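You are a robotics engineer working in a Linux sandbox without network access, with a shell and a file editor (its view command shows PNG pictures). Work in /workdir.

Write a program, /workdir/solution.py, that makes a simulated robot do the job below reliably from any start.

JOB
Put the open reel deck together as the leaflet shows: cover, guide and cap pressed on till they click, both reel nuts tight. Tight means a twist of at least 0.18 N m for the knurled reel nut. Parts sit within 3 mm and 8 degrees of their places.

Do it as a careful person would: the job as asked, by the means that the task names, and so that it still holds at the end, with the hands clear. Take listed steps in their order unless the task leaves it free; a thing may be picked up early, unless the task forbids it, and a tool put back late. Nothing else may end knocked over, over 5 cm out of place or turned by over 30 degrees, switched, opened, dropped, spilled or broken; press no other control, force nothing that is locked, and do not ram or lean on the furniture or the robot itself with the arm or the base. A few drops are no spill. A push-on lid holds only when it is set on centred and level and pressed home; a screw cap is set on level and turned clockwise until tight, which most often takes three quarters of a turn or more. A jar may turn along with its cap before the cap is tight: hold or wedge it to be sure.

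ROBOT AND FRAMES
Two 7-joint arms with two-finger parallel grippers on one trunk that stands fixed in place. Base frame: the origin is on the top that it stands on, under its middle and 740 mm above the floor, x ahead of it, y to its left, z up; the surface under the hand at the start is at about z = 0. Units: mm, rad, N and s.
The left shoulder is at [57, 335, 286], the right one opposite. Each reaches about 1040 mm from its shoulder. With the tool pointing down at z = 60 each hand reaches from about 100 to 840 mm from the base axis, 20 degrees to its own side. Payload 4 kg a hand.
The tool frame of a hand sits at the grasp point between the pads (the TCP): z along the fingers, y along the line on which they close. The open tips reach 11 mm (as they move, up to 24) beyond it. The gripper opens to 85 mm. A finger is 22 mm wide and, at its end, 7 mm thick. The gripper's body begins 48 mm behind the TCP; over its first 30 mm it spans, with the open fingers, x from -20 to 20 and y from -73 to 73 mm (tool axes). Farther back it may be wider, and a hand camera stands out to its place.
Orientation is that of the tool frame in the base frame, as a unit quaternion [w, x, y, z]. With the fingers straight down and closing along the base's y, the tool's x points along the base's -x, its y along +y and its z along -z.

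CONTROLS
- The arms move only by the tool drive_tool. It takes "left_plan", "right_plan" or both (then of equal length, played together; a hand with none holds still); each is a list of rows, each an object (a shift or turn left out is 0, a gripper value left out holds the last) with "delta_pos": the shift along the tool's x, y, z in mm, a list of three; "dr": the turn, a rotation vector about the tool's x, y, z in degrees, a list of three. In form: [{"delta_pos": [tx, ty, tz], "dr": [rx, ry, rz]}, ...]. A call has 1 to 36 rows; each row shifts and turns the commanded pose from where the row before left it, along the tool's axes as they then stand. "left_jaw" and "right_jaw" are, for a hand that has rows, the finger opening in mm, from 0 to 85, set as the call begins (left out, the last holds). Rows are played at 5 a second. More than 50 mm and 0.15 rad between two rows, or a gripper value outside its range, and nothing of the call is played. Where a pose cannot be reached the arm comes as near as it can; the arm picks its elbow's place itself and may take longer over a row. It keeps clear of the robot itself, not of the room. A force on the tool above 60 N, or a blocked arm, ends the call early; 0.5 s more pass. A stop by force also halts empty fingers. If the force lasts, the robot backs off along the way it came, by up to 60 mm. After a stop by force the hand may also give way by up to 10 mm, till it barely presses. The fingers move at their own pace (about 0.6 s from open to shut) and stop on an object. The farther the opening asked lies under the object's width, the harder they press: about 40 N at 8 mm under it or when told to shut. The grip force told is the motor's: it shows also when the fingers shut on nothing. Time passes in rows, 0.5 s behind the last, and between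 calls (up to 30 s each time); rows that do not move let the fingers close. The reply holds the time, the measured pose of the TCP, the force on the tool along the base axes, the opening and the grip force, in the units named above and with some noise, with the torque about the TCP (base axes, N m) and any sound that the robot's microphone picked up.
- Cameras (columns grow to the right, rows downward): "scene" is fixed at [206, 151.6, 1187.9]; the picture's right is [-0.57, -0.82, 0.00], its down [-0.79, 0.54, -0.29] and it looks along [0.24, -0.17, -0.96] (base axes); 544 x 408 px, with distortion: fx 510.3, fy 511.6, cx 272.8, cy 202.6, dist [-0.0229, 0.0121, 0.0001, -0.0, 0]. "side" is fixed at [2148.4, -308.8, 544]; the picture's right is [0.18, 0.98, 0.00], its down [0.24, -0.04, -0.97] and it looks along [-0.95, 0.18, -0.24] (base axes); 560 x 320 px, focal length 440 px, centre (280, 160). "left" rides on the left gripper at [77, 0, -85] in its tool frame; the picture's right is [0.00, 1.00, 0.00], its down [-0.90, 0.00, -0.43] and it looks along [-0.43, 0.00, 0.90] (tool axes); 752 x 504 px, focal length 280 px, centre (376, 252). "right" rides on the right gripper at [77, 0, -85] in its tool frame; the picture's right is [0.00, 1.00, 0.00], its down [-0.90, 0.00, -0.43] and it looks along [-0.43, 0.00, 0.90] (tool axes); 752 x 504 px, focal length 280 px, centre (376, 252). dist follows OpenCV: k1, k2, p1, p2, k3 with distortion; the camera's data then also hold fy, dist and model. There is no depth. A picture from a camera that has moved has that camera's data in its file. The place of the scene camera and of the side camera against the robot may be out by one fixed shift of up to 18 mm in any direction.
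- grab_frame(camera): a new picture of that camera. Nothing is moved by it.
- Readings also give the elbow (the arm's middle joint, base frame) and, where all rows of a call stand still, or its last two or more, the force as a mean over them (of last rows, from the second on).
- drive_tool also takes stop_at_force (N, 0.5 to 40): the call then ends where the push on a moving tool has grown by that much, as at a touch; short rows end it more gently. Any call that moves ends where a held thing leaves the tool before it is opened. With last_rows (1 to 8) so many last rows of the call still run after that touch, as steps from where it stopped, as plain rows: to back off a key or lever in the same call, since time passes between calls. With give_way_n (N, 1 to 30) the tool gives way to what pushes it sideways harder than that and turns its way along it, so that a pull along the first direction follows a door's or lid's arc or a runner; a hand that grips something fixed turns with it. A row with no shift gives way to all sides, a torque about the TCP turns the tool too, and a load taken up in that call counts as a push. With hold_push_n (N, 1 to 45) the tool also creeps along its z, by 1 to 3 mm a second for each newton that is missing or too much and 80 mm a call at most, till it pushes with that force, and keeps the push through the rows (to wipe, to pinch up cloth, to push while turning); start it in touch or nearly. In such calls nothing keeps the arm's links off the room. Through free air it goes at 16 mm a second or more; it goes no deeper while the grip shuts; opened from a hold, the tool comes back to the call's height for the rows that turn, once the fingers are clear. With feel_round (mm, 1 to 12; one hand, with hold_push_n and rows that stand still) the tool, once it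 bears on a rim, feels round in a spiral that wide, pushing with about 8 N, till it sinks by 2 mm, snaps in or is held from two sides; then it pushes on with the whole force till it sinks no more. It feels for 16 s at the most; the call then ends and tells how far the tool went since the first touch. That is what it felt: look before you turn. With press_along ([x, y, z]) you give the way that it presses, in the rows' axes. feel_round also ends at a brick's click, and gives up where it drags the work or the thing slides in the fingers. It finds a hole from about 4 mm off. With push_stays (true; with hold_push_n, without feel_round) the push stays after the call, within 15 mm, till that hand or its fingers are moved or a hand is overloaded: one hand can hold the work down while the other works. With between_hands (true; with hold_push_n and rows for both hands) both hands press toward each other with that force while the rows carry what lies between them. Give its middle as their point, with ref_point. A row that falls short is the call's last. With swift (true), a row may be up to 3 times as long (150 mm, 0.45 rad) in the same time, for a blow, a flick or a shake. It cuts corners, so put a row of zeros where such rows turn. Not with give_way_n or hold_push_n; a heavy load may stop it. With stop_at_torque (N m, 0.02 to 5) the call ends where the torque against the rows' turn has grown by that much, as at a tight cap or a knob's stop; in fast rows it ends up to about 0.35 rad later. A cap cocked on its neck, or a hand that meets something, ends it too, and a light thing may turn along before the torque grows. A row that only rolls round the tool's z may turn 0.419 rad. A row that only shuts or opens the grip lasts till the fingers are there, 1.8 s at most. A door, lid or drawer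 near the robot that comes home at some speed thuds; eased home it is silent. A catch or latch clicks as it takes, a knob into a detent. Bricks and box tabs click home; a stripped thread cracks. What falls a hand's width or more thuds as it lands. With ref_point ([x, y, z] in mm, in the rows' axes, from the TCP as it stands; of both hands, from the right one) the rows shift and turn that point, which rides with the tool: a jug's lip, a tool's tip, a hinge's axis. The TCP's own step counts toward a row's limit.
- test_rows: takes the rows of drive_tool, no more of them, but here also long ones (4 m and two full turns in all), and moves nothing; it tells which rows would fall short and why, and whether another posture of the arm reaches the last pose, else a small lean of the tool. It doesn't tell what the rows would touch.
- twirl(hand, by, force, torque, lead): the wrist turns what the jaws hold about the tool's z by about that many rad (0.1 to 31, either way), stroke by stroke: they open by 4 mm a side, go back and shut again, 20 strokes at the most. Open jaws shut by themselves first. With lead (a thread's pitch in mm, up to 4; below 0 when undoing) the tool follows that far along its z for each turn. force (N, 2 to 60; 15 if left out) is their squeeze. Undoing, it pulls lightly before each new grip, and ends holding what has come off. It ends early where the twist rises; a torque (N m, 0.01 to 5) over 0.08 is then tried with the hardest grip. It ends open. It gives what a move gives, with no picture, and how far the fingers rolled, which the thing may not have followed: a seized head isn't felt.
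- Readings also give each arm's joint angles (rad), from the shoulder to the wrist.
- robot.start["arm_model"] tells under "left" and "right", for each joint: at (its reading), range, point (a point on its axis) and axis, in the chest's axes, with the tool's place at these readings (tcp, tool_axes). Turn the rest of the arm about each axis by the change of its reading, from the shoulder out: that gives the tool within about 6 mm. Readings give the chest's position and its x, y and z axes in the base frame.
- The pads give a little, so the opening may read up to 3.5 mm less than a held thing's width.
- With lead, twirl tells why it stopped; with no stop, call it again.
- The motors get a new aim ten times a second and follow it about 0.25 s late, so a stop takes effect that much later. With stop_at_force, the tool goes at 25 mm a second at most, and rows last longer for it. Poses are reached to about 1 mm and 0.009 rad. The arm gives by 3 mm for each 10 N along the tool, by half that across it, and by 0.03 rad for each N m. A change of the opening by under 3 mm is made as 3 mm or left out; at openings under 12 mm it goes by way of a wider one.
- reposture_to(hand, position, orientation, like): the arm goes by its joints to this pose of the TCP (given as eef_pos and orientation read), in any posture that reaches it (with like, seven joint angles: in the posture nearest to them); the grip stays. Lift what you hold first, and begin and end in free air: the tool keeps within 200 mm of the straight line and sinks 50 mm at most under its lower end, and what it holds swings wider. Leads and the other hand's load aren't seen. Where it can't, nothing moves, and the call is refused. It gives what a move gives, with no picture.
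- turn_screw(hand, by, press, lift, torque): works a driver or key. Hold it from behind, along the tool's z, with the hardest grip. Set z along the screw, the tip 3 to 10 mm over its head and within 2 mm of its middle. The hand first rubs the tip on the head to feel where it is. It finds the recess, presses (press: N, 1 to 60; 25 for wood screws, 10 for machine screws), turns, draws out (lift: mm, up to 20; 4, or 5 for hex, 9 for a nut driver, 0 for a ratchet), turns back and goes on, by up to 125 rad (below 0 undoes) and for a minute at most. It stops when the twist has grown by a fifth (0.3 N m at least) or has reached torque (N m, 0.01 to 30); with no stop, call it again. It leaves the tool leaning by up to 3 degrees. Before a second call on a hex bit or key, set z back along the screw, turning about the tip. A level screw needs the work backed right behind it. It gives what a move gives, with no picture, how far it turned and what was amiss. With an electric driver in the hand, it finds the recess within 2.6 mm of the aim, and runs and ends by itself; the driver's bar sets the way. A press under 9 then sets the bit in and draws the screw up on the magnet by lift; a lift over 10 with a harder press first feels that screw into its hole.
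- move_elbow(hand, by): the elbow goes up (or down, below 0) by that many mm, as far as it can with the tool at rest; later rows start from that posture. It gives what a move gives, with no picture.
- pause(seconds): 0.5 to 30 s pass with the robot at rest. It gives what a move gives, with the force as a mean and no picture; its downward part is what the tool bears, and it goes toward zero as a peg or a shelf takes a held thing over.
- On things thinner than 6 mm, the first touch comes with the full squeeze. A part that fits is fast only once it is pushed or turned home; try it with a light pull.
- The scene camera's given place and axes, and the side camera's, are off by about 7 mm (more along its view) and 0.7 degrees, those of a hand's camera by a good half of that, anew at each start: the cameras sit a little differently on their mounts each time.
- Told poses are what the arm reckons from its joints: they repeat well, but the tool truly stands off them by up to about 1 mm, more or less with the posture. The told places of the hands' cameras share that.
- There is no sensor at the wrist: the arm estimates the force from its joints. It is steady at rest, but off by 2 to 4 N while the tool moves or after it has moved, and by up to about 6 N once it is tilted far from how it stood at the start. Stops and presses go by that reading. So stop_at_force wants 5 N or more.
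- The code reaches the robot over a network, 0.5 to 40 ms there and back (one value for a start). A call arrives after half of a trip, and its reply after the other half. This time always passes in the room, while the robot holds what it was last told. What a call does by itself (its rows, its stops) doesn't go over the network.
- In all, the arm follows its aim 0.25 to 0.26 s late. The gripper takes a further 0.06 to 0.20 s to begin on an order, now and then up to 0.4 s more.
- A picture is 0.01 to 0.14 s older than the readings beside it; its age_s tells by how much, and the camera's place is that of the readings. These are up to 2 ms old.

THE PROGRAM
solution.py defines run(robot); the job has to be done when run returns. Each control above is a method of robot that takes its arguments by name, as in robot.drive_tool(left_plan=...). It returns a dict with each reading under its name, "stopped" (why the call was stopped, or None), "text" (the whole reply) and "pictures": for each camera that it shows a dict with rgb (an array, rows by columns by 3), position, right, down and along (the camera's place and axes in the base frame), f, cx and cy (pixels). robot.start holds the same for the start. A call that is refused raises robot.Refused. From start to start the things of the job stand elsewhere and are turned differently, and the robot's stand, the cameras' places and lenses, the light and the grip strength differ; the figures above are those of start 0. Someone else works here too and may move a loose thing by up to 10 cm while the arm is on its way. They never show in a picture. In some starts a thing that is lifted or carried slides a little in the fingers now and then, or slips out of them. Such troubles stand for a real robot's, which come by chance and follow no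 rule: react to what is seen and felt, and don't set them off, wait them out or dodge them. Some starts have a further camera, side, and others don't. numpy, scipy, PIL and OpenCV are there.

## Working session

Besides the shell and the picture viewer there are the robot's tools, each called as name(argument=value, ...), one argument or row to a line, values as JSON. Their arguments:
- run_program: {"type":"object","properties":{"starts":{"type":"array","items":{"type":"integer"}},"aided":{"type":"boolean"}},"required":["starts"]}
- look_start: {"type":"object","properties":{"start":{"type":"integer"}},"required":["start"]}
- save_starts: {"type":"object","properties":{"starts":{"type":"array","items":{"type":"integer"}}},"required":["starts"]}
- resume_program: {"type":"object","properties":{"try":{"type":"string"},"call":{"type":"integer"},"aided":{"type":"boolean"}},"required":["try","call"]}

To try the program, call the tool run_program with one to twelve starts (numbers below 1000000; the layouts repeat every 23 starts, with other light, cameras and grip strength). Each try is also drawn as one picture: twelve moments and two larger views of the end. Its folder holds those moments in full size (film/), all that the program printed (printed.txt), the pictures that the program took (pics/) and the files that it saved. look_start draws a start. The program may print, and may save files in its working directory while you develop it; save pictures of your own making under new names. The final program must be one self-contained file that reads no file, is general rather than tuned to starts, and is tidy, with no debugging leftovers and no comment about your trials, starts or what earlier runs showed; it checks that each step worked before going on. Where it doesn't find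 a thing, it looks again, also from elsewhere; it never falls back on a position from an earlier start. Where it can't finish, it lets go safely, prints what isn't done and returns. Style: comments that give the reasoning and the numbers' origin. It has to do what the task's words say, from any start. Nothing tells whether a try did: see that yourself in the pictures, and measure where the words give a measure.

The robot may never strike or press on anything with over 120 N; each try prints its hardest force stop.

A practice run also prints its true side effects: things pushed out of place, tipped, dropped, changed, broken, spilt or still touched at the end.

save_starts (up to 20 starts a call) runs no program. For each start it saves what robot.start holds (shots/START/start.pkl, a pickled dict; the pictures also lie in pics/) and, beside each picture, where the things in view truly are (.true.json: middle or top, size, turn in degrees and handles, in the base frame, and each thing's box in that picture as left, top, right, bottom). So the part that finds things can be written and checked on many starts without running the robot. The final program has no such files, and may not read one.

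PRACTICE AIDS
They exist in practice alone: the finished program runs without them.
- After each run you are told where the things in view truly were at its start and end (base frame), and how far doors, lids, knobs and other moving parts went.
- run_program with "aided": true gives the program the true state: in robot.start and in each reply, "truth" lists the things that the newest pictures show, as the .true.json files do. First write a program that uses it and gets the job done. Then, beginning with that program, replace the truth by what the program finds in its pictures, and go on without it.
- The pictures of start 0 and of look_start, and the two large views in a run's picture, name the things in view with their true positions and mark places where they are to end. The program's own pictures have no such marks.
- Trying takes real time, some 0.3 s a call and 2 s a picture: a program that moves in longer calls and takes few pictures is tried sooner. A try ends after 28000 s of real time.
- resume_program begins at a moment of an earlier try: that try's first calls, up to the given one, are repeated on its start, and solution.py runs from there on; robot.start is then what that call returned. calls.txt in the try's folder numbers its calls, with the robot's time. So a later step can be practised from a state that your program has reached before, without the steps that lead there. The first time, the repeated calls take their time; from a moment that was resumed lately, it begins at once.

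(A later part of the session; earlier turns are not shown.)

run_program(
  starts=[11,13,0],
)

```text
start 11: the program ran to its end; ended at 47 s after 45 calls; force stops 0; side effects: none; picture: runs/008_start11/film.png
truly, at the start (base frame, mm): open reel deck middle [474.0, -2.0, 53.0], turned 42.0 degrees; reel platter middle [341.0, -318.0, 16.0], turned 74.0 degrees; silver tape reel middle [206.0, -148.0, 50.0], turned 24.0 degrees; reel platter middle [834.0, 284.0, 7.0], turned 69.0 degrees; empty red reel middle [644.0, 277.0, 50.0], turned 64.0 degrees; rubber pinch roller middle [661.0, 372.0, 16.0], turned -28.0 degrees; knurled reel nut middle [204.0, -245.0, 18.0], turned 5.0 degrees; knurled reel nut middle [735.0, 207.0, 18.0], turned -38.0 degrees; roller cap middle [289.0, -426.0, 7.0], turned 132.0 degrees; brass tape guide middle [253.0, -403.0, 9.0], turned 157.0 degrees; head cover middle [594.0, 195.0, 21.0], turned 170.0 degrees; blue synth lead middle [624.0, 533.0, 2.0]; green synth lead middle [656.0, 566.0, 2.0]; white synth lead middle [689.0, 598.0, 2.0]; reel board middle [258.0, -202.0, 27.0], turned 44.0 degrees; blue synth plug middle [697.0, 442.0, 7.0], turned 45.0 degrees
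truly, at the end (base frame, mm): open reel deck middle [474.0, -2.0, 53.0], turned 42.0 degrees; reel platter middle [341.0, -318.0, 16.0], turned 74.0 degrees; silver tape reel middle [206.0, -148.0, 50.0], turned 24.0 degrees; reel platter middle [834.0, 284.0, 7.0], turned 69.0 degrees; empty red reel middle [644.0, 277.0, 50.0], turned 64.0 degrees; rubber pinch roller middle [661.0, 372.0, 16.0], turned -28.0 degrees; knurled reel nut middle [204.0, -245.0, 18.0], turned 5.0 degrees; knurled reel nut middle [735.0, 207.0, 18.0], turned -38.0 degrees; roller cap middle [289.0, -426.0, 7.0], turned 132.0 degrees; brass tape guide middle [253.0, -403.0, 9.0], turned 157.0 degrees; head cover middle [594.0, 195.0, 21.0], turned 170.0 degrees; reel board middle [258.0, -202.0, 27.0], turned 44.0 degrees; blue synth lead middle [624.0, 533.0, 2.0]; green synth lead middle [656.0, 566.0, 2.0]; white synth lead middle [689.0, 598.0, 2.0]; blue synth plug middle [697.0, 442.0, 7.0], turned 45.0 degrees
 [0. 0. 0.] meas-cmd [ 0.1 -0.4  0. ] [-1.0, -1.7, 0.6] 12.7
  cmd [30.  0.  0.] meas-cmd [-0.2 -0.2  0.6] [-0.1, -1.7, -0.7] 13.4
  cmd [0. 0. 0.] meas-cmd [-0.2 -0.4  0.2] [-0.4, -1.1, -0.6] 14.1
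corr
  cmd [ 0.2  0.4 -0.2] meas-cmd [-0.1  0.3  0. ] [-0.3, -1.6, -0.7] 14.9
[ 0.1  0.7 -0.2]
  cmd [ 0.1 -0.3  0. ] meas-cmd [-0.3 -0.1 -0.2] [-1.0, -1.3, -1.0] 15.6
[-0.2 -0.4 -0.2]
  cmd [-30.   0.   0.] meas-cmd [-0.4 -0.5 -0.5] [-1.5, -1.7, 0.1] 16.3
  cmd [0. 0. 0.] meas-cmd [0.2 0.  0.4] [-1.7, -0.6, 0.2] 17.1
corr
  cmd [-0.2  0.  -0.4] meas-cmd [0.2 0.  0.4] [-2.0, -0.6, 0.2] 17.8
[0. 0. 0.]
  cmd [-0.2  0.  -0.4] meas-cmd [0.3 0.  0.5] [-2.0, -0.5, 0.3] 18.5
[0.1 0.  0.1]
  cmd [ 0. 30.  0.] meas-cmd [0.3 0.3 0.2] [-2.0, -1.2, 0.9] 19.3
  cmd [0. 0. 0.] meas-cmd [-0.5  0.1  0.4] [-2.1, -1.0, -0.2] 20.0
corr
  cmd [ 0.5 -0.1 -0.4] meas-cmd [-0.4  0.1 -0.4] [-2.2, -1.3, 0.2] 20.7
[ 0.1  0.  -0.8]
  cmd [ 0.4 -0.1  0.4] meas-cmd [ 0.6 -0.2 -0.2] [-2.8, -1.3, 0.3] 21.5
[ 1.  -0.3  0.2]
  cmd [ 0.  0. 30.] meas-cmd [-0.1  0.1  0. ] [0.0, -1.0, 0.2] 22.2
  cmd [0. 0. 0.] meas-cmd [ 0.  -0.3  0.4] [-1.3, -1.6, -0.7] 22.9
corr
  cmd [ 0.   0.3 -0.4] meas-cmd [-0.3 -0.5  0.8] [-1.1, -1.6, -0.8] 23.7
[-0.3 -0.2  0.4]
  cmd [ 0.3  0.5 -0.8] meas-cmd [-0.3  0.4  0. ] [-1.7, -2.3, -0.8] 24.4
[ 0.   0.9 -0.8]
  cmd [  0.   0. -30.] meas-cmd [ 0.4 -0.1  0.2] [-0.4, -0.4, 0.5] 25.2
  cmd [0. 0. 0.] meas-cmd [ 0.  -0.1 -0.2] [-1.3, -1.1, 1.0] 25.9
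corr
  cmd [0.  0.1 0.2] meas-cmd [-0.3  0.  -0.3] [-1.5, -1.1, 1.4] 26.6
[-0.3  0.1 -0.1]
  cmd [0.3 0.  0.3] meas-cmd [ 0.  -0.2  0.2] [-1.5, -1.1, 1.3] 27.5
[ 0.3 -0.2  0.5]
  cmd [0.6 0.  0.3] meas-cmd [-0.6  0.  -0.1] [-1.5, -0.9, 1.3] 28.3
  cmd [0.9 0.  0.3] meas-cmd [ 0.4 -0.2 -0.1] [-1.2, -1.5, 1.7] 29.0
  cmd [1.2 0.  0.3] meas-cmd [-0.1 -0.1 -0.2] [-1.2, -1.5, 1.7] 29.7
  cmd [1.5 0.  0.3] meas-cmd [-0.4 -0.1 -0.2] [-1.1, -1.4, 1.8] 30.5
  cmd [1.8 0.  0.3] meas-cmd [ 0.4 -0.4  0. ] [-1.2, -1.4, 1.2] 31.2
  cmd [2.1 0.  0.3] meas-cmd [-0.  -0.4 -0.2] [-1.1, -1.5, 1.3] 31.9
  cmd [2.4 0.  0.3] meas-cmd [-0.3 -0.4 -0.1] [-1.2, -1.5, 1.2] 32.7
  cmd [2.7 0.  0.3] meas-cmd [-0.6 -0.4 -0.1] [-1.1, -1.5, 1.2] 33.4
    right p [ 482.7 -100.   180.5] F [-1.4, -1.9, 1.3] T [0.41, -0.1, -0.04] w 85.2 g 0.0 t 34.7 | None | ["right joints allow a turn about the tool's z of: [3.84, -4.189]"]
40 40.5 36.1
20 19.5 37.0
14 13.5 37.9
11 10.5 39.2
9 9.3 40.4
6 6.9 41.6
12 12.0 42.6
15 14.7 43.8
17 18.0 45.0
0 0.0 46.2
13 12.9 47.3

start 13: the program ran to its end; ended at 45 s after 45 calls; force stops 0; side effects: none; picture: runs/008_start13/film.png
truly, at the start (base frame, mm): open reel deck middle [450.0, -49.0, 53.0], turned 39.0 degrees; reel platter middle [119.0, -249.0, 16.0], turned 129.0 degrees; silver tape reel middle [156.0, -196.0, 50.0], turned 24.0 degrees; reel platter middle [760.0, 351.0, 7.0], turned 17.0 degrees; empty red reel middle [619.0, 244.0, 50.0], turned 65.0 degrees; rubber pinch roller middle [703.0, 256.0, 16.0], turned 118.0 degrees; knurled reel nut middle [153.0, -128.0, 18.0], turned -143.0 degrees; knurled reel nut middle [847.0, 211.0, 9.0], turned 16.0 degrees; roller cap middle [355.0, -320.0, 16.0], turned 56.0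 degrees; brass tape guide middle [348.0, -274.0, 18.0], turned 123.0 degrees; head cover middle [620.0, 121.0, 21.0], turned -32.0 degrees; blue synth lead middle [588.0, 497.0, 2.0]; green synth lead middle [621.0, 530.0, 2.0]; white synth lead middle [653.0, 563.0, 2.0]; blue synth plug middle [662.0, 407.0, 7.0], turned 45.0 degrees; blue synth plug middle [679.0, 425.0, 7.0], turned 45.0 degrees
truly, at the end (base frame, mm): open reel deck middle [450.0, -49.0, 53.0], turned 39.0 degrees; reel platter middle [119.0, -249.0, 16.0], turned 129.0 degrees; silver tape reel middle [156.0, -196.0, 50.0], turned 24.0 degrees; reel platter middle [760.0, 351.0, 7.0], turned 17.0 degrees; empty red reel middle [619.0, 244.0, 50.0], turned 65.0 degrees; rubber pinch roller middle [703.0, 256.0, 16.0], turned 118.0 degrees; knurled reel nut middle [153.0, -128.0, 18.0], turned -143.0 degrees; knurled reel nut middle [847.0, 211.0, 9.0], turned 16.0 degrees; roller cap middle [355.0, -320.0, 16.0], turned 56.0 degrees; brass tape guide middle [348.0, -274.0, 18.0], turned 123.0 degrees; head cover middle [620.0, 121.0, 21.0], turned -32.0 degrees; blue synth lead middle [588.0, 497.0, 2.0]; green synth lead middle [621.0, 530.0, 2.0]; reel board middle [207.0, -250.0, 27.0], turned 44.0 degrees; white synth lead middle [653.0, 563.0, 2.0]; roller board middle [672.0, 191.0, 27.0], turned 45.0 degrees
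, -1.2, -0.8] 11.8
  cmd [0. 0. 0.] meas-cmd [0.  0.2 0. ] [1.0, -1.2, -0.9] 13.1
  cmd [30.  0.  0.] meas-cmd [ 0.4 -0.1 -0.4] [0.7, -0.9, -2.1] 13.9
  cmd [0. 0. 0.] meas-cmd [ 0.4 -0.5  0. ] [2.9, -1.6, -2.7] 14.6
corr
  cmd [-0.4  0.5  0. ] meas-cmd [-0.4 -0.2  0.3] [2.1, -2.6, -3.1] 15.3
[-0.8  0.3  0.3]
  cmd [ 0.4  0.2 -0.3] meas-cmd [ 0.1 -0.3 -0.4] [2.5, -1.7, -1.9] 16.0
[ 0.5 -0.1 -0.7]
  cmd [-30.   0.   0.] meas-cmd [-0.4 -0.7 -0.6] [2.4, -0.8, -1.0] 16.7
  cmd [0. 0. 0.] meas-cmd [ 0.1 -0.6 -0.5] [0.5, -0.3, -1.1] 17.4
corr
  cmd [-0.1  0.6  0.5] meas-cmd [ 0.4 -0.1 -0.1] [0.2, 0.2, -2.2] 18.1
[0.3 0.5 0.4]
  cmd [-0.4  0.1  0.1] meas-cmd [0.6 0.3 0.1] [0.2, 0.1, -2.2] 18.9
[0.2 0.4 0.2]
  cmd [ 0. 30.  0.] meas-cmd [ 0.1 -0.4 -0.6] [-0.6, -0.2, -0.5] 19.6
  cmd [0. 0. 0.] meas-cmd [-0.2  0.1  0. ] [2.5, 1.4, -0.8] 20.3
corr
  cmd [ 0.2 -0.1  0. ] meas-cmd [-0.2  0.   0. ] [2.4, 1.4, -1.2] 21.0
[ 0.  -0.1  0. ]
  cmd [0.2 0.  0. ] meas-cmd [-0.2 -0.1 -0.1] [2.4, 1.4, -1.2] 21.7
[ 0.  -0.1 -0.1]
  cmd [ 0.  0. 30.] meas-cmd [-0.1 -0.2  0.3] [0.2, -0.5, -1.9] 22.4
  cmd [0. 0. 0.] meas-cmd [ 0.1 -0.1  0.4] [1.5, 0.3, -1.4] 23.1
corr
  cmd [-0.1  0.1 -0.4] meas-cmd [-0.1 -0.3  0.3] [1.5, 0.1, -1.7] 23.9
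[-0.2 -0.2 -0.1]
  cmd [ 0.1  0.3 -0.3] meas-cmd [-0.2 -0.5  0.3] [1.5, 0.2, -1.7] 24.6
[-0.1 -0.2  0. ]
  cmd [  0.   0. -30.] meas-cmd [0.  0.1 0.1] [1.3, 0.0, -0.5] 25.3
  cmd [0. 0. 0.] meas-cmd [-0.4  0.1  0.3] [0.8, 1.6, -3.3] 26.0
corr
  cmd [ 0.4 -0.1 -0.3] meas-cmd [-0.5  0.  -0.2] [0.9, 1.6, -2.9] 26.7
[-0.1 -0.1 -0.5]
  cmd [0.5 0.  0.2] meas-cmd [ 0.  -0.2  0.2] [1.2, 1.9, -3.1] 27.4
[ 0.5 -0.2  0.4]
  cmd [0.8 0.  0.2] meas-cmd [-0.7  0.  -0.1] [1.2, 1.9, -2.9] 28.1
  cmd [1.1 0.  0.2] meas-cmd [ 0.2  0.  -0.1] [1.2, 1.8, -2.5] 28.9
  cmd [1.4 0.  0.2] meas-cmd [-0.2  0.  -0.2] [1.1, 1.8, -2.6] 29.6
  cmd [1.7 0.  0.2] meas-cmd [-0.5  0.  -0.1] [1.2, 1.8, -2.5] 30.3
  cmd [2.  0.  0.2] meas-cmd [-0.  -0.2 -0.1] [1.5, 2.1, -2.4] 31.0
  cmd [2.3 0.  0.2] meas-cmd [-0.5 -0.1  0.1] [1.5, 2.0, -2.4] 31.7
  cmd [2.6 0.  0.2] meas-cmd [ 0.5 -0.4  0.2] [1.2, 2.0, -1.6] 32.4
  cmd [2.9 0.  0.2] meas-cmd [ 0.1 -0.4  0.1] [1.2, 2.0, -1.7] 33.1
    right p [482.7 -99.7 180.3] F [0.6, -0.8, -0.3] T [0.09, 0.06, 0.02] w 85.1 g 0.1 t 34.5 | None | ["right joints allow a turn about the tool's z of: [3.84, -4.189]"]
40 40.3 35.6
20 19.6 36.7
14 13.7 37.6
11 10.8 38.7
9 9.5 39.9
6 5.2 41.2
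12 12.4 42.1
15 15.1 42.8
17 15.1 43.5
0 0.0 44.4
13 12.8 45.3

start 0: the program ran to its end; ended at 46 s after 45 calls; force stops 0; side effects: none; picture: runs/008_start0/film.png
truly, at the start (base frame, mm): open reel deck middle [507.0, 26.0, 53.0], turned 43.0 degrees; reel platter middle [171.0, -179.0, 16.0], turned -50.0 degrees; silver tape reel middle [237.0, -153.0, 50.0], turned 33.0 degrees; reel platter middle [794.0, 301.0, 15.0], turned 114.0 degrees; empty red reel middle [680.0, 268.0, 50.0], turned 68.0 degrees; rubber pinch roller middle [918.0, 243.0, 7.0], turned 91.0 degrees; knurled reel nut middle [441.0, -225.0, 18.0], turned -28.0 degrees; knurled reel nut middle [690.0, 153.0, 18.0], turned 20.0 degrees; roller cap middle [242.0, -339.0, 7.0], turned 40.0 degrees; brass tape guide middle [161.0, -346.0, 9.0], turned -63.0 degrees; head cover middle [775.0, 211.0, 21.0], turned -29.0 degrees; reel board middle [297.0, -198.0, 27.0], turned 53.0 degrees; blue synth lead middle [624.0, 533.0, 2.0]; green synth lead middle [656.0, 566.0, 2.0]; white synth lead middle [689.0, 598.0, 2.0]; blue synth plug middle [697.0, 442.0, 7.0], turned 45.0 degrees
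truly, at the end (base frame, mm): open reel deck middle [507.0, 26.0, 53.0], turned 43.0 degrees; reel platter middle [171.0, -179.0, 16.0], turned -50.0 degrees; silver tape reel middle [237.0, -153.0, 50.0], turned 33.0 degrees; reel platter middle [794.0, 301.0, 15.0], turned 114.0 degrees; empty red reel middle [680.0, 268.0, 50.0], turned 68.0 degrees; rubber pinch roller middle [918.0, 243.0, 7.0], turned 91.0 degrees; knurled reel nut middle [441.0, -225.0, 18.0], turned -28.0 degrees; knurled reel nut middle [690.0, 153.0, 18.0], turned 20.0 degrees; roller cap middle [242.0, -339.0, 7.0], turned 40.0 degrees; brass tape guide middle [161.0, -346.0, 9.0], turned -63.0 degrees; head cover middle [775.0, 211.0, 21.0], turned -29.0 degrees; reel board middle [297.0, -198.0, 27.0], turned 53.0 degrees; blue synth lead middle [624.0, 533.0, 2.0]; green synth lead middle [656.0, 566.0, 2.0]; white synth lead middle [689.0, 598.0, 2.0]; reel deck leaflet middle [241.0, 225.0, 133.0], turned 33.0 degrees
 -1.8] 13.3
  cmd [30.  0.  0.] meas-cmd [-0.1 -0.2  0.6] [-1.5, -0.4, -0.6] 14.1
  cmd [0. 0. 0.] meas-cmd [ 0.2 -0.5  0. ] [-1.1, 0.6, -1.7] 14.8
corr
  cmd [-0.2  0.5  0. ] meas-cmd [-0.3 -0.3  0.4] [-0.2, 0.4, -1.3] 15.5
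[-0.5  0.2  0.4]
  cmd [ 0.3  0.3 -0.4] meas-cmd [ 0.3 -0.6 -0.2] [-0.5, 0.7, -1.1] 16.2
[ 0.6 -0.3 -0.6]
  cmd [-30.   0.   0.] meas-cmd [-0.9 -0.1  0.2] [-1.2, 0.3, -1.8] 16.9
  cmd [0. 0. 0.] meas-cmd [ 0.5 -0.2  0.4] [-0.4, 0.5, -2.8] 17.6
corr
  cmd [-0.5  0.2 -0.4] meas-cmd [ 0.3 -0.4  0.2] [-0.7, 0.4, -1.9] 18.4
[-0.2 -0.2 -0.2]
  cmd [-0.3  0.4 -0.2] meas-cmd [ 0.2 -0.6  0.2] [-0.6, 0.3, -1.9] 19.1
[-0.1 -0.2  0. ]
  cmd [ 0. 30.  0.] meas-cmd [-0.3 -0.2  0.2] [-1.2, -0.4, -0.5] 19.8
  cmd [0. 0. 0.] meas-cmd [-0.2 -0.1 -0.1] [-1.2, 0.5, -1.5] 20.5
corr
  cmd [0.2 0.1 0.1] meas-cmd [-0.2 -0.2 -0.2] [-1.1, 0.4, -2.0] 21.2
[ 0.  -0.1 -0.1]
  cmd [0.2 0.2 0.2] meas-cmd [-0.3 -0.3 -0.4] [-1.2, 0.3, -2.0] 21.9
[-0.1 -0.1 -0.2]
  cmd [ 0.  0. 30.] meas-cmd [-0.3 -0.1  0.8] [-1.3, -2.5, -1.0] 22.6
  cmd [0. 0. 0.] meas-cmd [ 0.2 -0.3  0.2] [-0.4, -1.4, -0.8] 23.4
corr
  cmd [-0.2  0.3 -0.2] meas-cmd [ 0.2 -0.4  0.3] [-0.4, -1.4, -0.9] 24.1
[ 0.  -0.1  0.1]
  cmd [-0.2  0.4 -0.3] meas-cmd [ 0.2 -0.5  0.4] [-0.4, -1.3, -0.9] 24.8
[ 0.  -0.1  0.1]
  cmd [  0.   0. -30.] meas-cmd [0.3 0.1 0.3] [-1.0, -0.2, -1.4] 25.5
  cmd [0. 0. 0.] meas-cmd [-0.3 -0.4  0.5] [-0.9, -0.6, -1.2] 26.4
corr
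  cmd [ 0.3  0.4 -0.5] meas-cmd [-0.2  0.2 -0.7] [-1.2, -0.8, -0.8] 27.1
[ 0.1  0.6 -1.2]
  cmd [ 0.2 -0.2  0.7] meas-cmd [-0.2 -0.   0.4] [-1.2, -0.5, -1.9] 27.8
[ 0.  -0.2  1.1]
  cmd [ 0.5 -0.2  0.7] meas-cmd [-0.5  0.1  0.3] [-1.5, -0.5, -2.0] 28.5
  cmd [ 0.8 -0.2  0.7] meas-cmd [ 0.  -0.7  0.2] [-1.5, -0.2, -2.4] 29.2
  cmd [ 1.1 -0.2  0.7] meas-cmd [0.2 0.2 0.1] [-1.2, -0.3, -3.2] 29.9
  cmd [ 1.4 -0.2  0.7] meas-cmd [-0.2  0.1  0.1] [-1.2, -0.2, -3.2] 30.6
  cmd [ 1.7 -0.2  0.7] meas-cmd [-0.5  0.1  0.2] [-1.2, -0.2, -3.1] 31.4
  cmd [ 2.  -0.2  0.7] meas-cmd [ 0.3 -0.5  0.2] [-0.9, 0.3, -3.8] 32.1
  cmd [ 2.3 -0.2  0.7] meas-cmd [-0.2 -0.4  0.1] [-1.0, 0.5, -3.8] 32.8
  cmd [ 2.6 -0.2  0.7] meas-cmd [-0.   0.6  0.2] [-0.3, 0.5, -3.1] 33.5
    right p [ 482.5 -100.1  180.1] F [-1.6, -0.6, -0.9] T [0.08, -0.32, -0.06] w 85.0 g 0.1 t 34.8 | None | ["right joints allow a turn about the tool's z of: [3.84, -4.189]"]
40 41.0 35.9
20 19.5 37.0
14 13.7 38.0
11 10.9 38.7
9 8.2 39.9
6 5.9 41.1
12 12.1 42.0
15 14.8 43.2
17 17.9 44.5
0 0.0 45.4
13 12.9 46.3
```

```bash
cd /workdir; ls -l --time-style=full-iso runs | tail -4; cat runs/008*/printed.txt
```

```text
drwxr-xr-x 4 agent agent 4096 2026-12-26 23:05:49.386923780 +0000 007_start11
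drwxr-xr-x 4 agent agent 4096 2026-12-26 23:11:29.578938129 +0000 008_start0
drwxr-xr-x 4 agent agent 4096 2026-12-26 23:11:26.854938014 +0000 008_start11
drwxr-xr-x 4 agent agent 4096 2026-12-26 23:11:28.814938096 +0000 008_start13
right repose [ 480. -100.  300.] err [ 0.5 -0.2  0.2] [0.494, 0.419, -0.002, 1.346, -0.002, 1.379, -0.145] 8.7 None
  cmd [0. 0. 0.] meas-cmd [-0.2 -0.6 -0.4] [-1.1, -0.7, -1.6] 9.8
[-0.3 -0.4 -0.1]
  cmd [0. 0. 0.] meas-cmd [-0.3 -0.4 -0.2] [-1.2, -0.9, -1.9] 12.0
  cmd [0. 0. 0.] meas-cmd [-0.3 -0.4 -0.1] [-1.2, -1.0, -1.8] 13.3
  cmd [30.  0.  0.] meas-cmd [-0.1 -0.2  0.6] [-1.5, -0.4, -0.6] 14.1
  cmd [0. 0. 0.] meas-cmd [ 0.2 -0.5  0. ] [-1.1, 0.6, -1.7] 14.8
corr
  cmd [-0.2  0.5  0. ] meas-cmd [-0.3 -0.3  0.4] [-0.2, 0.4, -1.3] 15.5
[-0.5  0.2  0.4]
  cmd [ 0.3  0.3 -0.4] meas-cmd [ 0.3 -0.6 -0.2] [-0.5, 0.7, -1.1] 16.2
[ 0.6 -0.3 -0.6]
  cmd [-30.   0.   0.] meas-cmd [-0.9 -0.1  0.2] [-1.2, 0.3, -1.8] 16.9
  cmd [0. 0. 0.] meas-cmd [ 0.5 -0.2  0.4] [-0.4, 0.5, -2.8] 17.6
corr
  cmd [-0.5  0.2 -0.4] meas-cmd [ 0.3 -0.4  0.2] [-0.7, 0.4, -1.9] 18.4
[-0.2 -0.2 -0.2]
  cmd [-0.3  0.4 -0.2] meas-cmd [ 0.2 -0.6  0.2] [-0.6, 0.3, -1.9] 19.1
[-0.1 -0.2  0. ]
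  cmd [ 0. 30.  0.] meas-cmd [-0.3 -0.2  0.2] [-1.2, -0.4, -0.5] 19.8
  cmd [0. 0. 0.] meas-cmd [-0.2 -0.1 -0.1] [-1.2, 0.5, -1.5] 20.5
corr
  cmd [0.2 0.1 0.1] meas-cmd [-0.2 -0.2 -0.2] [-1.1, 0.4, -2.0] 21.2
[ 0.  -0.1 -0.1]
  cmd [0.2 0.2 0.2] meas-cmd [-0.3 -0.3 -0.4] [-1.2, 0.3, -2.0] 21.9
[-0.1 -0.1 -0.2]
  cmd [ 0.  0. 30.] meas-cmd [-0.3 -0.1  0.8] [-1.3, -2.5, -1.0] 22.6
  cmd [0. 0. 0.] meas-cmd [ 0.2 -0.3  0.2] [-0.4, -1.4, -0.8] 23.4
corr
  cmd [-0.2  0.3 -0.2] meas-cmd [ 0.2 -0.4  0.3] [-0.4, -1.4, -0.9] 24.1
[ 0.  -0.1  0.1]
  cmd [-0.2  0.4 -0.3] meas-cmd [ 0.2 -0.5  0.4] [-0.4, -1.3, -0.9] 24.8
[ 0.  -0.1  0.1]
  cmd [  0.   0. -30.] meas-cmd [0.3 0.1 0.3] [-1.0, -0.2, -1.4] 25.5
  cmd [0. 0. 0.] meas-cmd [-0.3 -0.4  0.5] [-0.9, -0.6, -1.2] 26.4
corr
  cmd [ 0.3  0.4 -0.5] meas-cmd [-0.2  0.2 -0.7] [-1.2, -0.8, -0.8] 27.1
[ 0.1  0.6 -1.2]
  cmd [ 0.2 -0.2  0.7] meas-cmd [-0.2 -0.   0.4] [-1.2, -0.5, -1.9] 27.8
[ 0.  -0.2  1.1]
  cmd [ 0.5 -0.2  0.7] meas-cmd [-0.5  0.1  0.3] [-1.5, -0.5, -2.0] 28.5
  cmd [ 0.8 -0.2  0.7] meas-cmd [ 0.  -0.7  0.2] [-1.5, -0.2, -2.4] 29.2
  cmd [ 1.1 -0.2  0.7] meas-cmd [0.2 0.2 0.1] [-1.2, -0.3, -3.2] 29.9
  cmd [ 1.4 -0.2  0.7] meas-cmd [-0.2  0.1  0.1] [-1.2, -0.2, -3.2] 30.6
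  cmd [ 1.7 -0.2  0.7] meas-cmd [-0.5  0.1  0.2] [-1.2, -0.2, -3.1] 31.4
  cmd [ 2.  -0.2  0.7] meas-cmd [ 0.3 -0.5  0.2] [-0.9, 0.3, -3.8] 32.1
  cmd [ 2.3 -0.2  0.7] meas-cmd [-0.2 -0.4  0.1] [-1.0, 0.5, -3.8] 32.8
  cmd [ 2.6 -0.2  0.7] meas-cmd [-0.   0.6  0.2] [-0.3, 0.5, -3.1] 33.5
    right p [ 482.5 -100.1  180.1] F [-1.6, -0.6, -0.9] T [0.08, -0.32, -0.06] w 85.0 g 0.1 t 34.8 | None | ["right joints allow a turn about the tool's z of: [3.84, -4.189]"]
40 41.0 35.9
20 19.5 37.0
14 13.7 38.0
11 10.9 38.7
9 8.2 39.9
6 5.9 41.1
12 12.1 42.0
15 14.8 43.2
17 17.9 44.5
0 0.0 45.4
13 12.9 46.3
right repose [ 480. -100.  300.] err [ 0.   0.3 -0.1] [0.525, 0.415, 0.04, 1.353, -0.014, 1.372, -0.136] 7.8 None
  cmd [0. 0. 0.] meas-cmd [ 0.  -0.5 -0.3] [-1.0, -1.7, 0.6] 9.1
[ 0.1 -0.4  0. ]
  cmd [0. 0. 0.] meas-cmd [ 0.1 -0.4  0. ] [-0.9, -1.7, 0.6] 11.3
  cmd [0. 0. 0.] meas-cmd [ 0.1 -0.4  0. ] [-1.0, -1.7, 0.6] 12.7
  cmd [30.  0.  0.] meas-cmd [-0.2 -0.2  0.6] [-0.1, -1.7, -0.7] 13.4
  cmd [0. 0. 0.] meas-cmd [-0.2 -0.4  0.2] [-0.4, -1.1, -0.6] 14.1
corr
  cmd [ 0.2  0.4 -0.2] meas-cmd [-0.1  0.3  0. ] [-0.3, -1.6, -0.7] 14.9
[ 0.1  0.7 -0.2]
  cmd [ 0.1 -0.3  0. ] meas-cmd [-0.3 -0.1 -0.2] [-1.0, -1.3, -1.0] 15.6
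[-0.2 -0.4 -0.2]
  cmd [-30.   0.   0.] meas-cmd [-0.4 -0.5 -0.5] [-1.5, -1.7, 0.1] 16.3
  cmd [0. 0. 0.] meas-cmd [0.2 0.  0.4] [-1.7, -0.6, 0.2] 17.1
corr
  cmd [-0.2  0.  -0.4] meas-cmd [0.2 0.  0.4] [-2.0, -0.6, 0.2] 17.8
[0. 0. 0.]
  cmd [-0.2  0.  -0.4] meas-cmd [0.3 0.  0.5] [-2.0, -0.5, 0.3] 18.5
[0.1 0.  0.1]
  cmd [ 0. 30.  0.] meas-cmd [0.3 0.3 0.2] [-2.0, -1.2, 0.9] 19.3
  cmd [0. 0. 0.] meas-cmd [-0.5  0.1  0.4] [-2.1, -1.0, -0.2] 20.0
corr
  cmd [ 0.5 -0.1 -0.4] meas-cmd [-0.4  0.1 -0.4] [-2.2, -1.3, 0.2] 20.7
[ 0.1  0.  -0.8]
  cmd [ 0.4 -0.1  0.4] meas-cmd [ 0.6 -0.2 -0.2] [-2.8, -1.3, 0.3] 21.5
[ 1.  -0.3  0.2]
  cmd [ 0.  0. 30.] meas-cmd [-0.1  0.1  0. ] [0.0, -1.0, 0.2] 22.2
  cmd [0. 0. 0.] meas-cmd [ 0.  -0.3  0.4] [-1.3, -1.6, -0.7] 22.9
corr
  cmd [ 0.   0.3 -0.4] meas-cmd [-0.3 -0.5  0.8] [-1.1, -1.6, -0.8] 23.7
[-0.3 -0.2  0.4]
  cmd [ 0.3  0.5 -0.8] meas-cmd [-0.3  0.4  0. ] [-1.7, -2.3, -0.8] 24.4
[ 0.   0.9 -0.8]
  cmd [  0.   0. -30.] meas-cmd [ 0.4 -0.1  0.2] [-0.4, -0.4, 0.5] 25.2
  cmd [0. 0. 0.] meas-cmd [ 0.  -0.1 -0.2] [-1.3, -1.1, 1.0] 25.9
corr
  cmd [0.  0.1 0.2] meas-cmd [-0.3  0.  -0.3] [-1.5, -1.1, 1.4] 26.6
[-0.3  0.1 -0.1]
  cmd [0.3 0.  0.3] meas-cmd [ 0.  -0.2  0.2] [-1.5, -1.1, 1.3] 27.5
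[ 0.3 -0.2  0.5]
  cmd [0.6 0.  0.3] meas-cmd [-0.6  0.  -0.1] [-1.5, -0.9, 1.3] 28.3
  cmd [0.9 0.  0.3] meas-cmd [ 0.4 -0.2 -0.1] [-1.2, -1.5, 1.7] 29.0
  cmd [1.2 0.  0.3] meas-cmd [-0.1 -0.1 -0.2] [-1.2, -1.5, 1.7] 29.7
  cmd [1.5 0.  0.3] meas-cmd [-0.4 -0.1 -0.2] [-1.1, -1.4, 1.8] 30.5
  cmd [1.8 0.  0.3] meas-cmd [ 0.4 -0.4  0. ] [-1.2, -1.4, 1.2] 31.2
  cmd [2.1 0.  0.3] meas-cmd [-0.  -0.4 -0.2] [-1.1, -1.5, 1.3] 31.9
  cmd [2.4 0.  0.3] meas-cmd [-0.3 -0.4 -0.1] [-1.2, -1.5, 1.2] 32.7
  cmd [2.7 0.  0.3] meas-cmd [-0.6 -0.4 -0.1] [-1.1, -1.5, 1.2] 33.4
    right p [ 482.7 -100.   180.5] F [-1.4, -1.9, 1.3] T [0.41, -0.1, -0.04] w 85.2 g 0.0 t 34.7 | None | ["right joints allow a turn about the tool's z of: [3.84, -4.189]"]
40 40.5 36.1
20 19.5 37.0
14 13.5 37.9
11 10.5 39.2
9 9.3 40.4
6 6.9 41.6
12 12.0 42.6
15 14.7 43.8
17 18.0 45.0
0 0.0 46.2
13 12.9 47.3
right repose [ 480. -100.  300.] err [ 0.1 -0.4 -0.3] [0.497, 0.419, 0.0, 1.347, -0.002, 1.377, -0.143] 8.5 None
  cmd [0. 0. 0.] meas-cmd [ 0.1  0.1 -0.7] [1.0, -1.2, -0.9] 9.6
[0.1 0.2 0. ]
  cmd [0. 0. 0.] meas-cmd [0.  0.2 0. ] [1.0, -1.2, -0.8] 11.8
  cmd [0. 0. 0.] meas-cmd [0.  0.2 0. ] [1.0, -1.2, -0.9] 13.1
  cmd [30.  0.  0.] meas-cmd [ 0.4 -0.1 -0.4] [0.7, -0.9, -2.1] 13.9
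  cmd [0. 0. 0.] meas-cmd [ 0.4 -0.5  0. ] [2.9, -1.6, -2.7] 14.6
corr
  cmd [-0.4  0.5  0. ] meas-cmd [-0.4 -0.2  0.3] [2.1, -2.6, -3.1] 15.3
[-0.8  0.3  0.3]
  cmd [ 0.4  0.2 -0.3] meas-cmd [ 0.1 -0.3 -0.4] [2.5, -1.7, -1.9] 16.0
[ 0.5 -0.1 -0.7]
  cmd [-30.   0.   0.] meas-cmd [-0.4 -0.7 -0.6] [2.4, -0.8, -1.0] 16.7
  cmd [0. 0. 0.] meas-cmd [ 0.1 -0.6 -0.5] [0.5, -0.3, -1.1] 17.4
corr
  cmd [-0.1  0.6  0.5] meas-cmd [ 0.4 -0.1 -0.1] [0.2, 0.2, -2.2] 18.1
[0.3 0.5 0.4]
  cmd [-0.4  0.1  0.1] meas-cmd [0.6 0.3 0.1] [0.2, 0.1, -2.2] 18.9
[0.2 0.4 0.2]
  cmd [ 0. 30.  0.] meas-cmd [ 0.1 -0.4 -0.6] [-0.6, -0.2, -0.5] 19.6
  cmd [0. 0. 0.] meas-cmd [-0.2  0.1  0. ] [2.5, 1.4, -0.8] 20.3
corr
  cmd [ 0.2 -0.1  0. ] meas-cmd [-0.2  0.   0. ] [2.4, 1.4, -1.2] 21.0
[ 0.  -0.1  0. ]
  cmd [0.2 0.  0. ] meas-cmd [-0.2 -0.1 -0.1] [2.4, 1.4, -1.2] 21.7
[ 0.  -0.1 -0.1]
  cmd [ 0.  0. 30.] meas-cmd [-0.1 -0.2  0.3] [0.2, -0.5, -1.9] 22.4
  cmd [0. 0. 0.] meas-cmd [ 0.1 -0.1  0.4] [1.5, 0.3, -1.4] 23.1
corr
  cmd [-0.1  0.1 -0.4] meas-cmd [-0.1 -0.3  0.3] [1.5, 0.1, -1.7] 23.9
[-0.2 -0.2 -0.1]
  cmd [ 0.1  0.3 -0.3] meas-cmd [-0.2 -0.5  0.3] [1.5, 0.2, -1.7] 24.6
[-0.1 -0.2  0. ]
  cmd [  0.   0. -30.] meas-cmd [0.  0.1 0.1] [1.3, 0.0, -0.5] 25.3
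  cmd [0. 0. 0.] meas-cmd [-0.4  0.1  0.3] [0.8, 1.6, -3.3] 26.0
corr
  cmd [ 0.4 -0.1 -0.3] meas-cmd [-0.5  0.  -0.2] [0.9, 1.6, -2.9] 26.7
[-0.1 -0.1 -0.5]
  cmd [0.5 0.  0.2] meas-cmd [ 0.  -0.2  0.2] [1.2, 1.9, -3.1] 27.4
[ 0.5 -0.2  0.4]
  cmd [0.8 0.  0.2] meas-cmd [-0.7  0.  -0.1] [1.2, 1.9, -2.9] 28.1
  cmd [1.1 0.  0.2] meas-cmd [ 0.2  0.  -0.1] [1.2, 1.8, -2.5] 28.9
  cmd [1.4 0.  0.2] meas-cmd [-0.2  0.  -0.2] [1.1, 1.8, -2.6] 29.6
  cmd [1.7 0.  0.2] meas-cmd [-0.5  0.  -0.1] [1.2, 1.8, -2.5] 30.3
  cmd [2.  0.  0.2] meas-cmd [-0.  -0.2 -0.1] [1.5, 2.1, -2.4] 31.0
  cmd [2.3 0.  0.2] meas-cmd [-0.5 -0.1  0.1] [1.5, 2.0, -2.4] 31.7
  cmd [2.6 0.  0.2] meas-cmd [ 0.5 -0.4  0.2] [1.2, 2.0, -1.6] 32.4
  cmd [2.9 0.  0.2] meas-cmd [ 0.1 -0.4  0.1] [1.2, 2.0, -1.7] 33.1
    right p [482.7 -99.7 180.3] F [0.6, -0.8, -0.3] T [0.09, 0.06, 0.02] w 85.1 g 0.1 t 34.5 | None | ["right joints allow a turn about the tool's z of: [3.84, -4.189]"]
40 40.3 35.6
20 19.6 36.7
14 13.7 37.6
11 10.8 38.7
9 9.5 39.9
6 5.2 41.2
12 12.4 42.1
15 15.1 42.8
17 15.1 43.5
0 0.0 44.4
13 12.8 45.3
```

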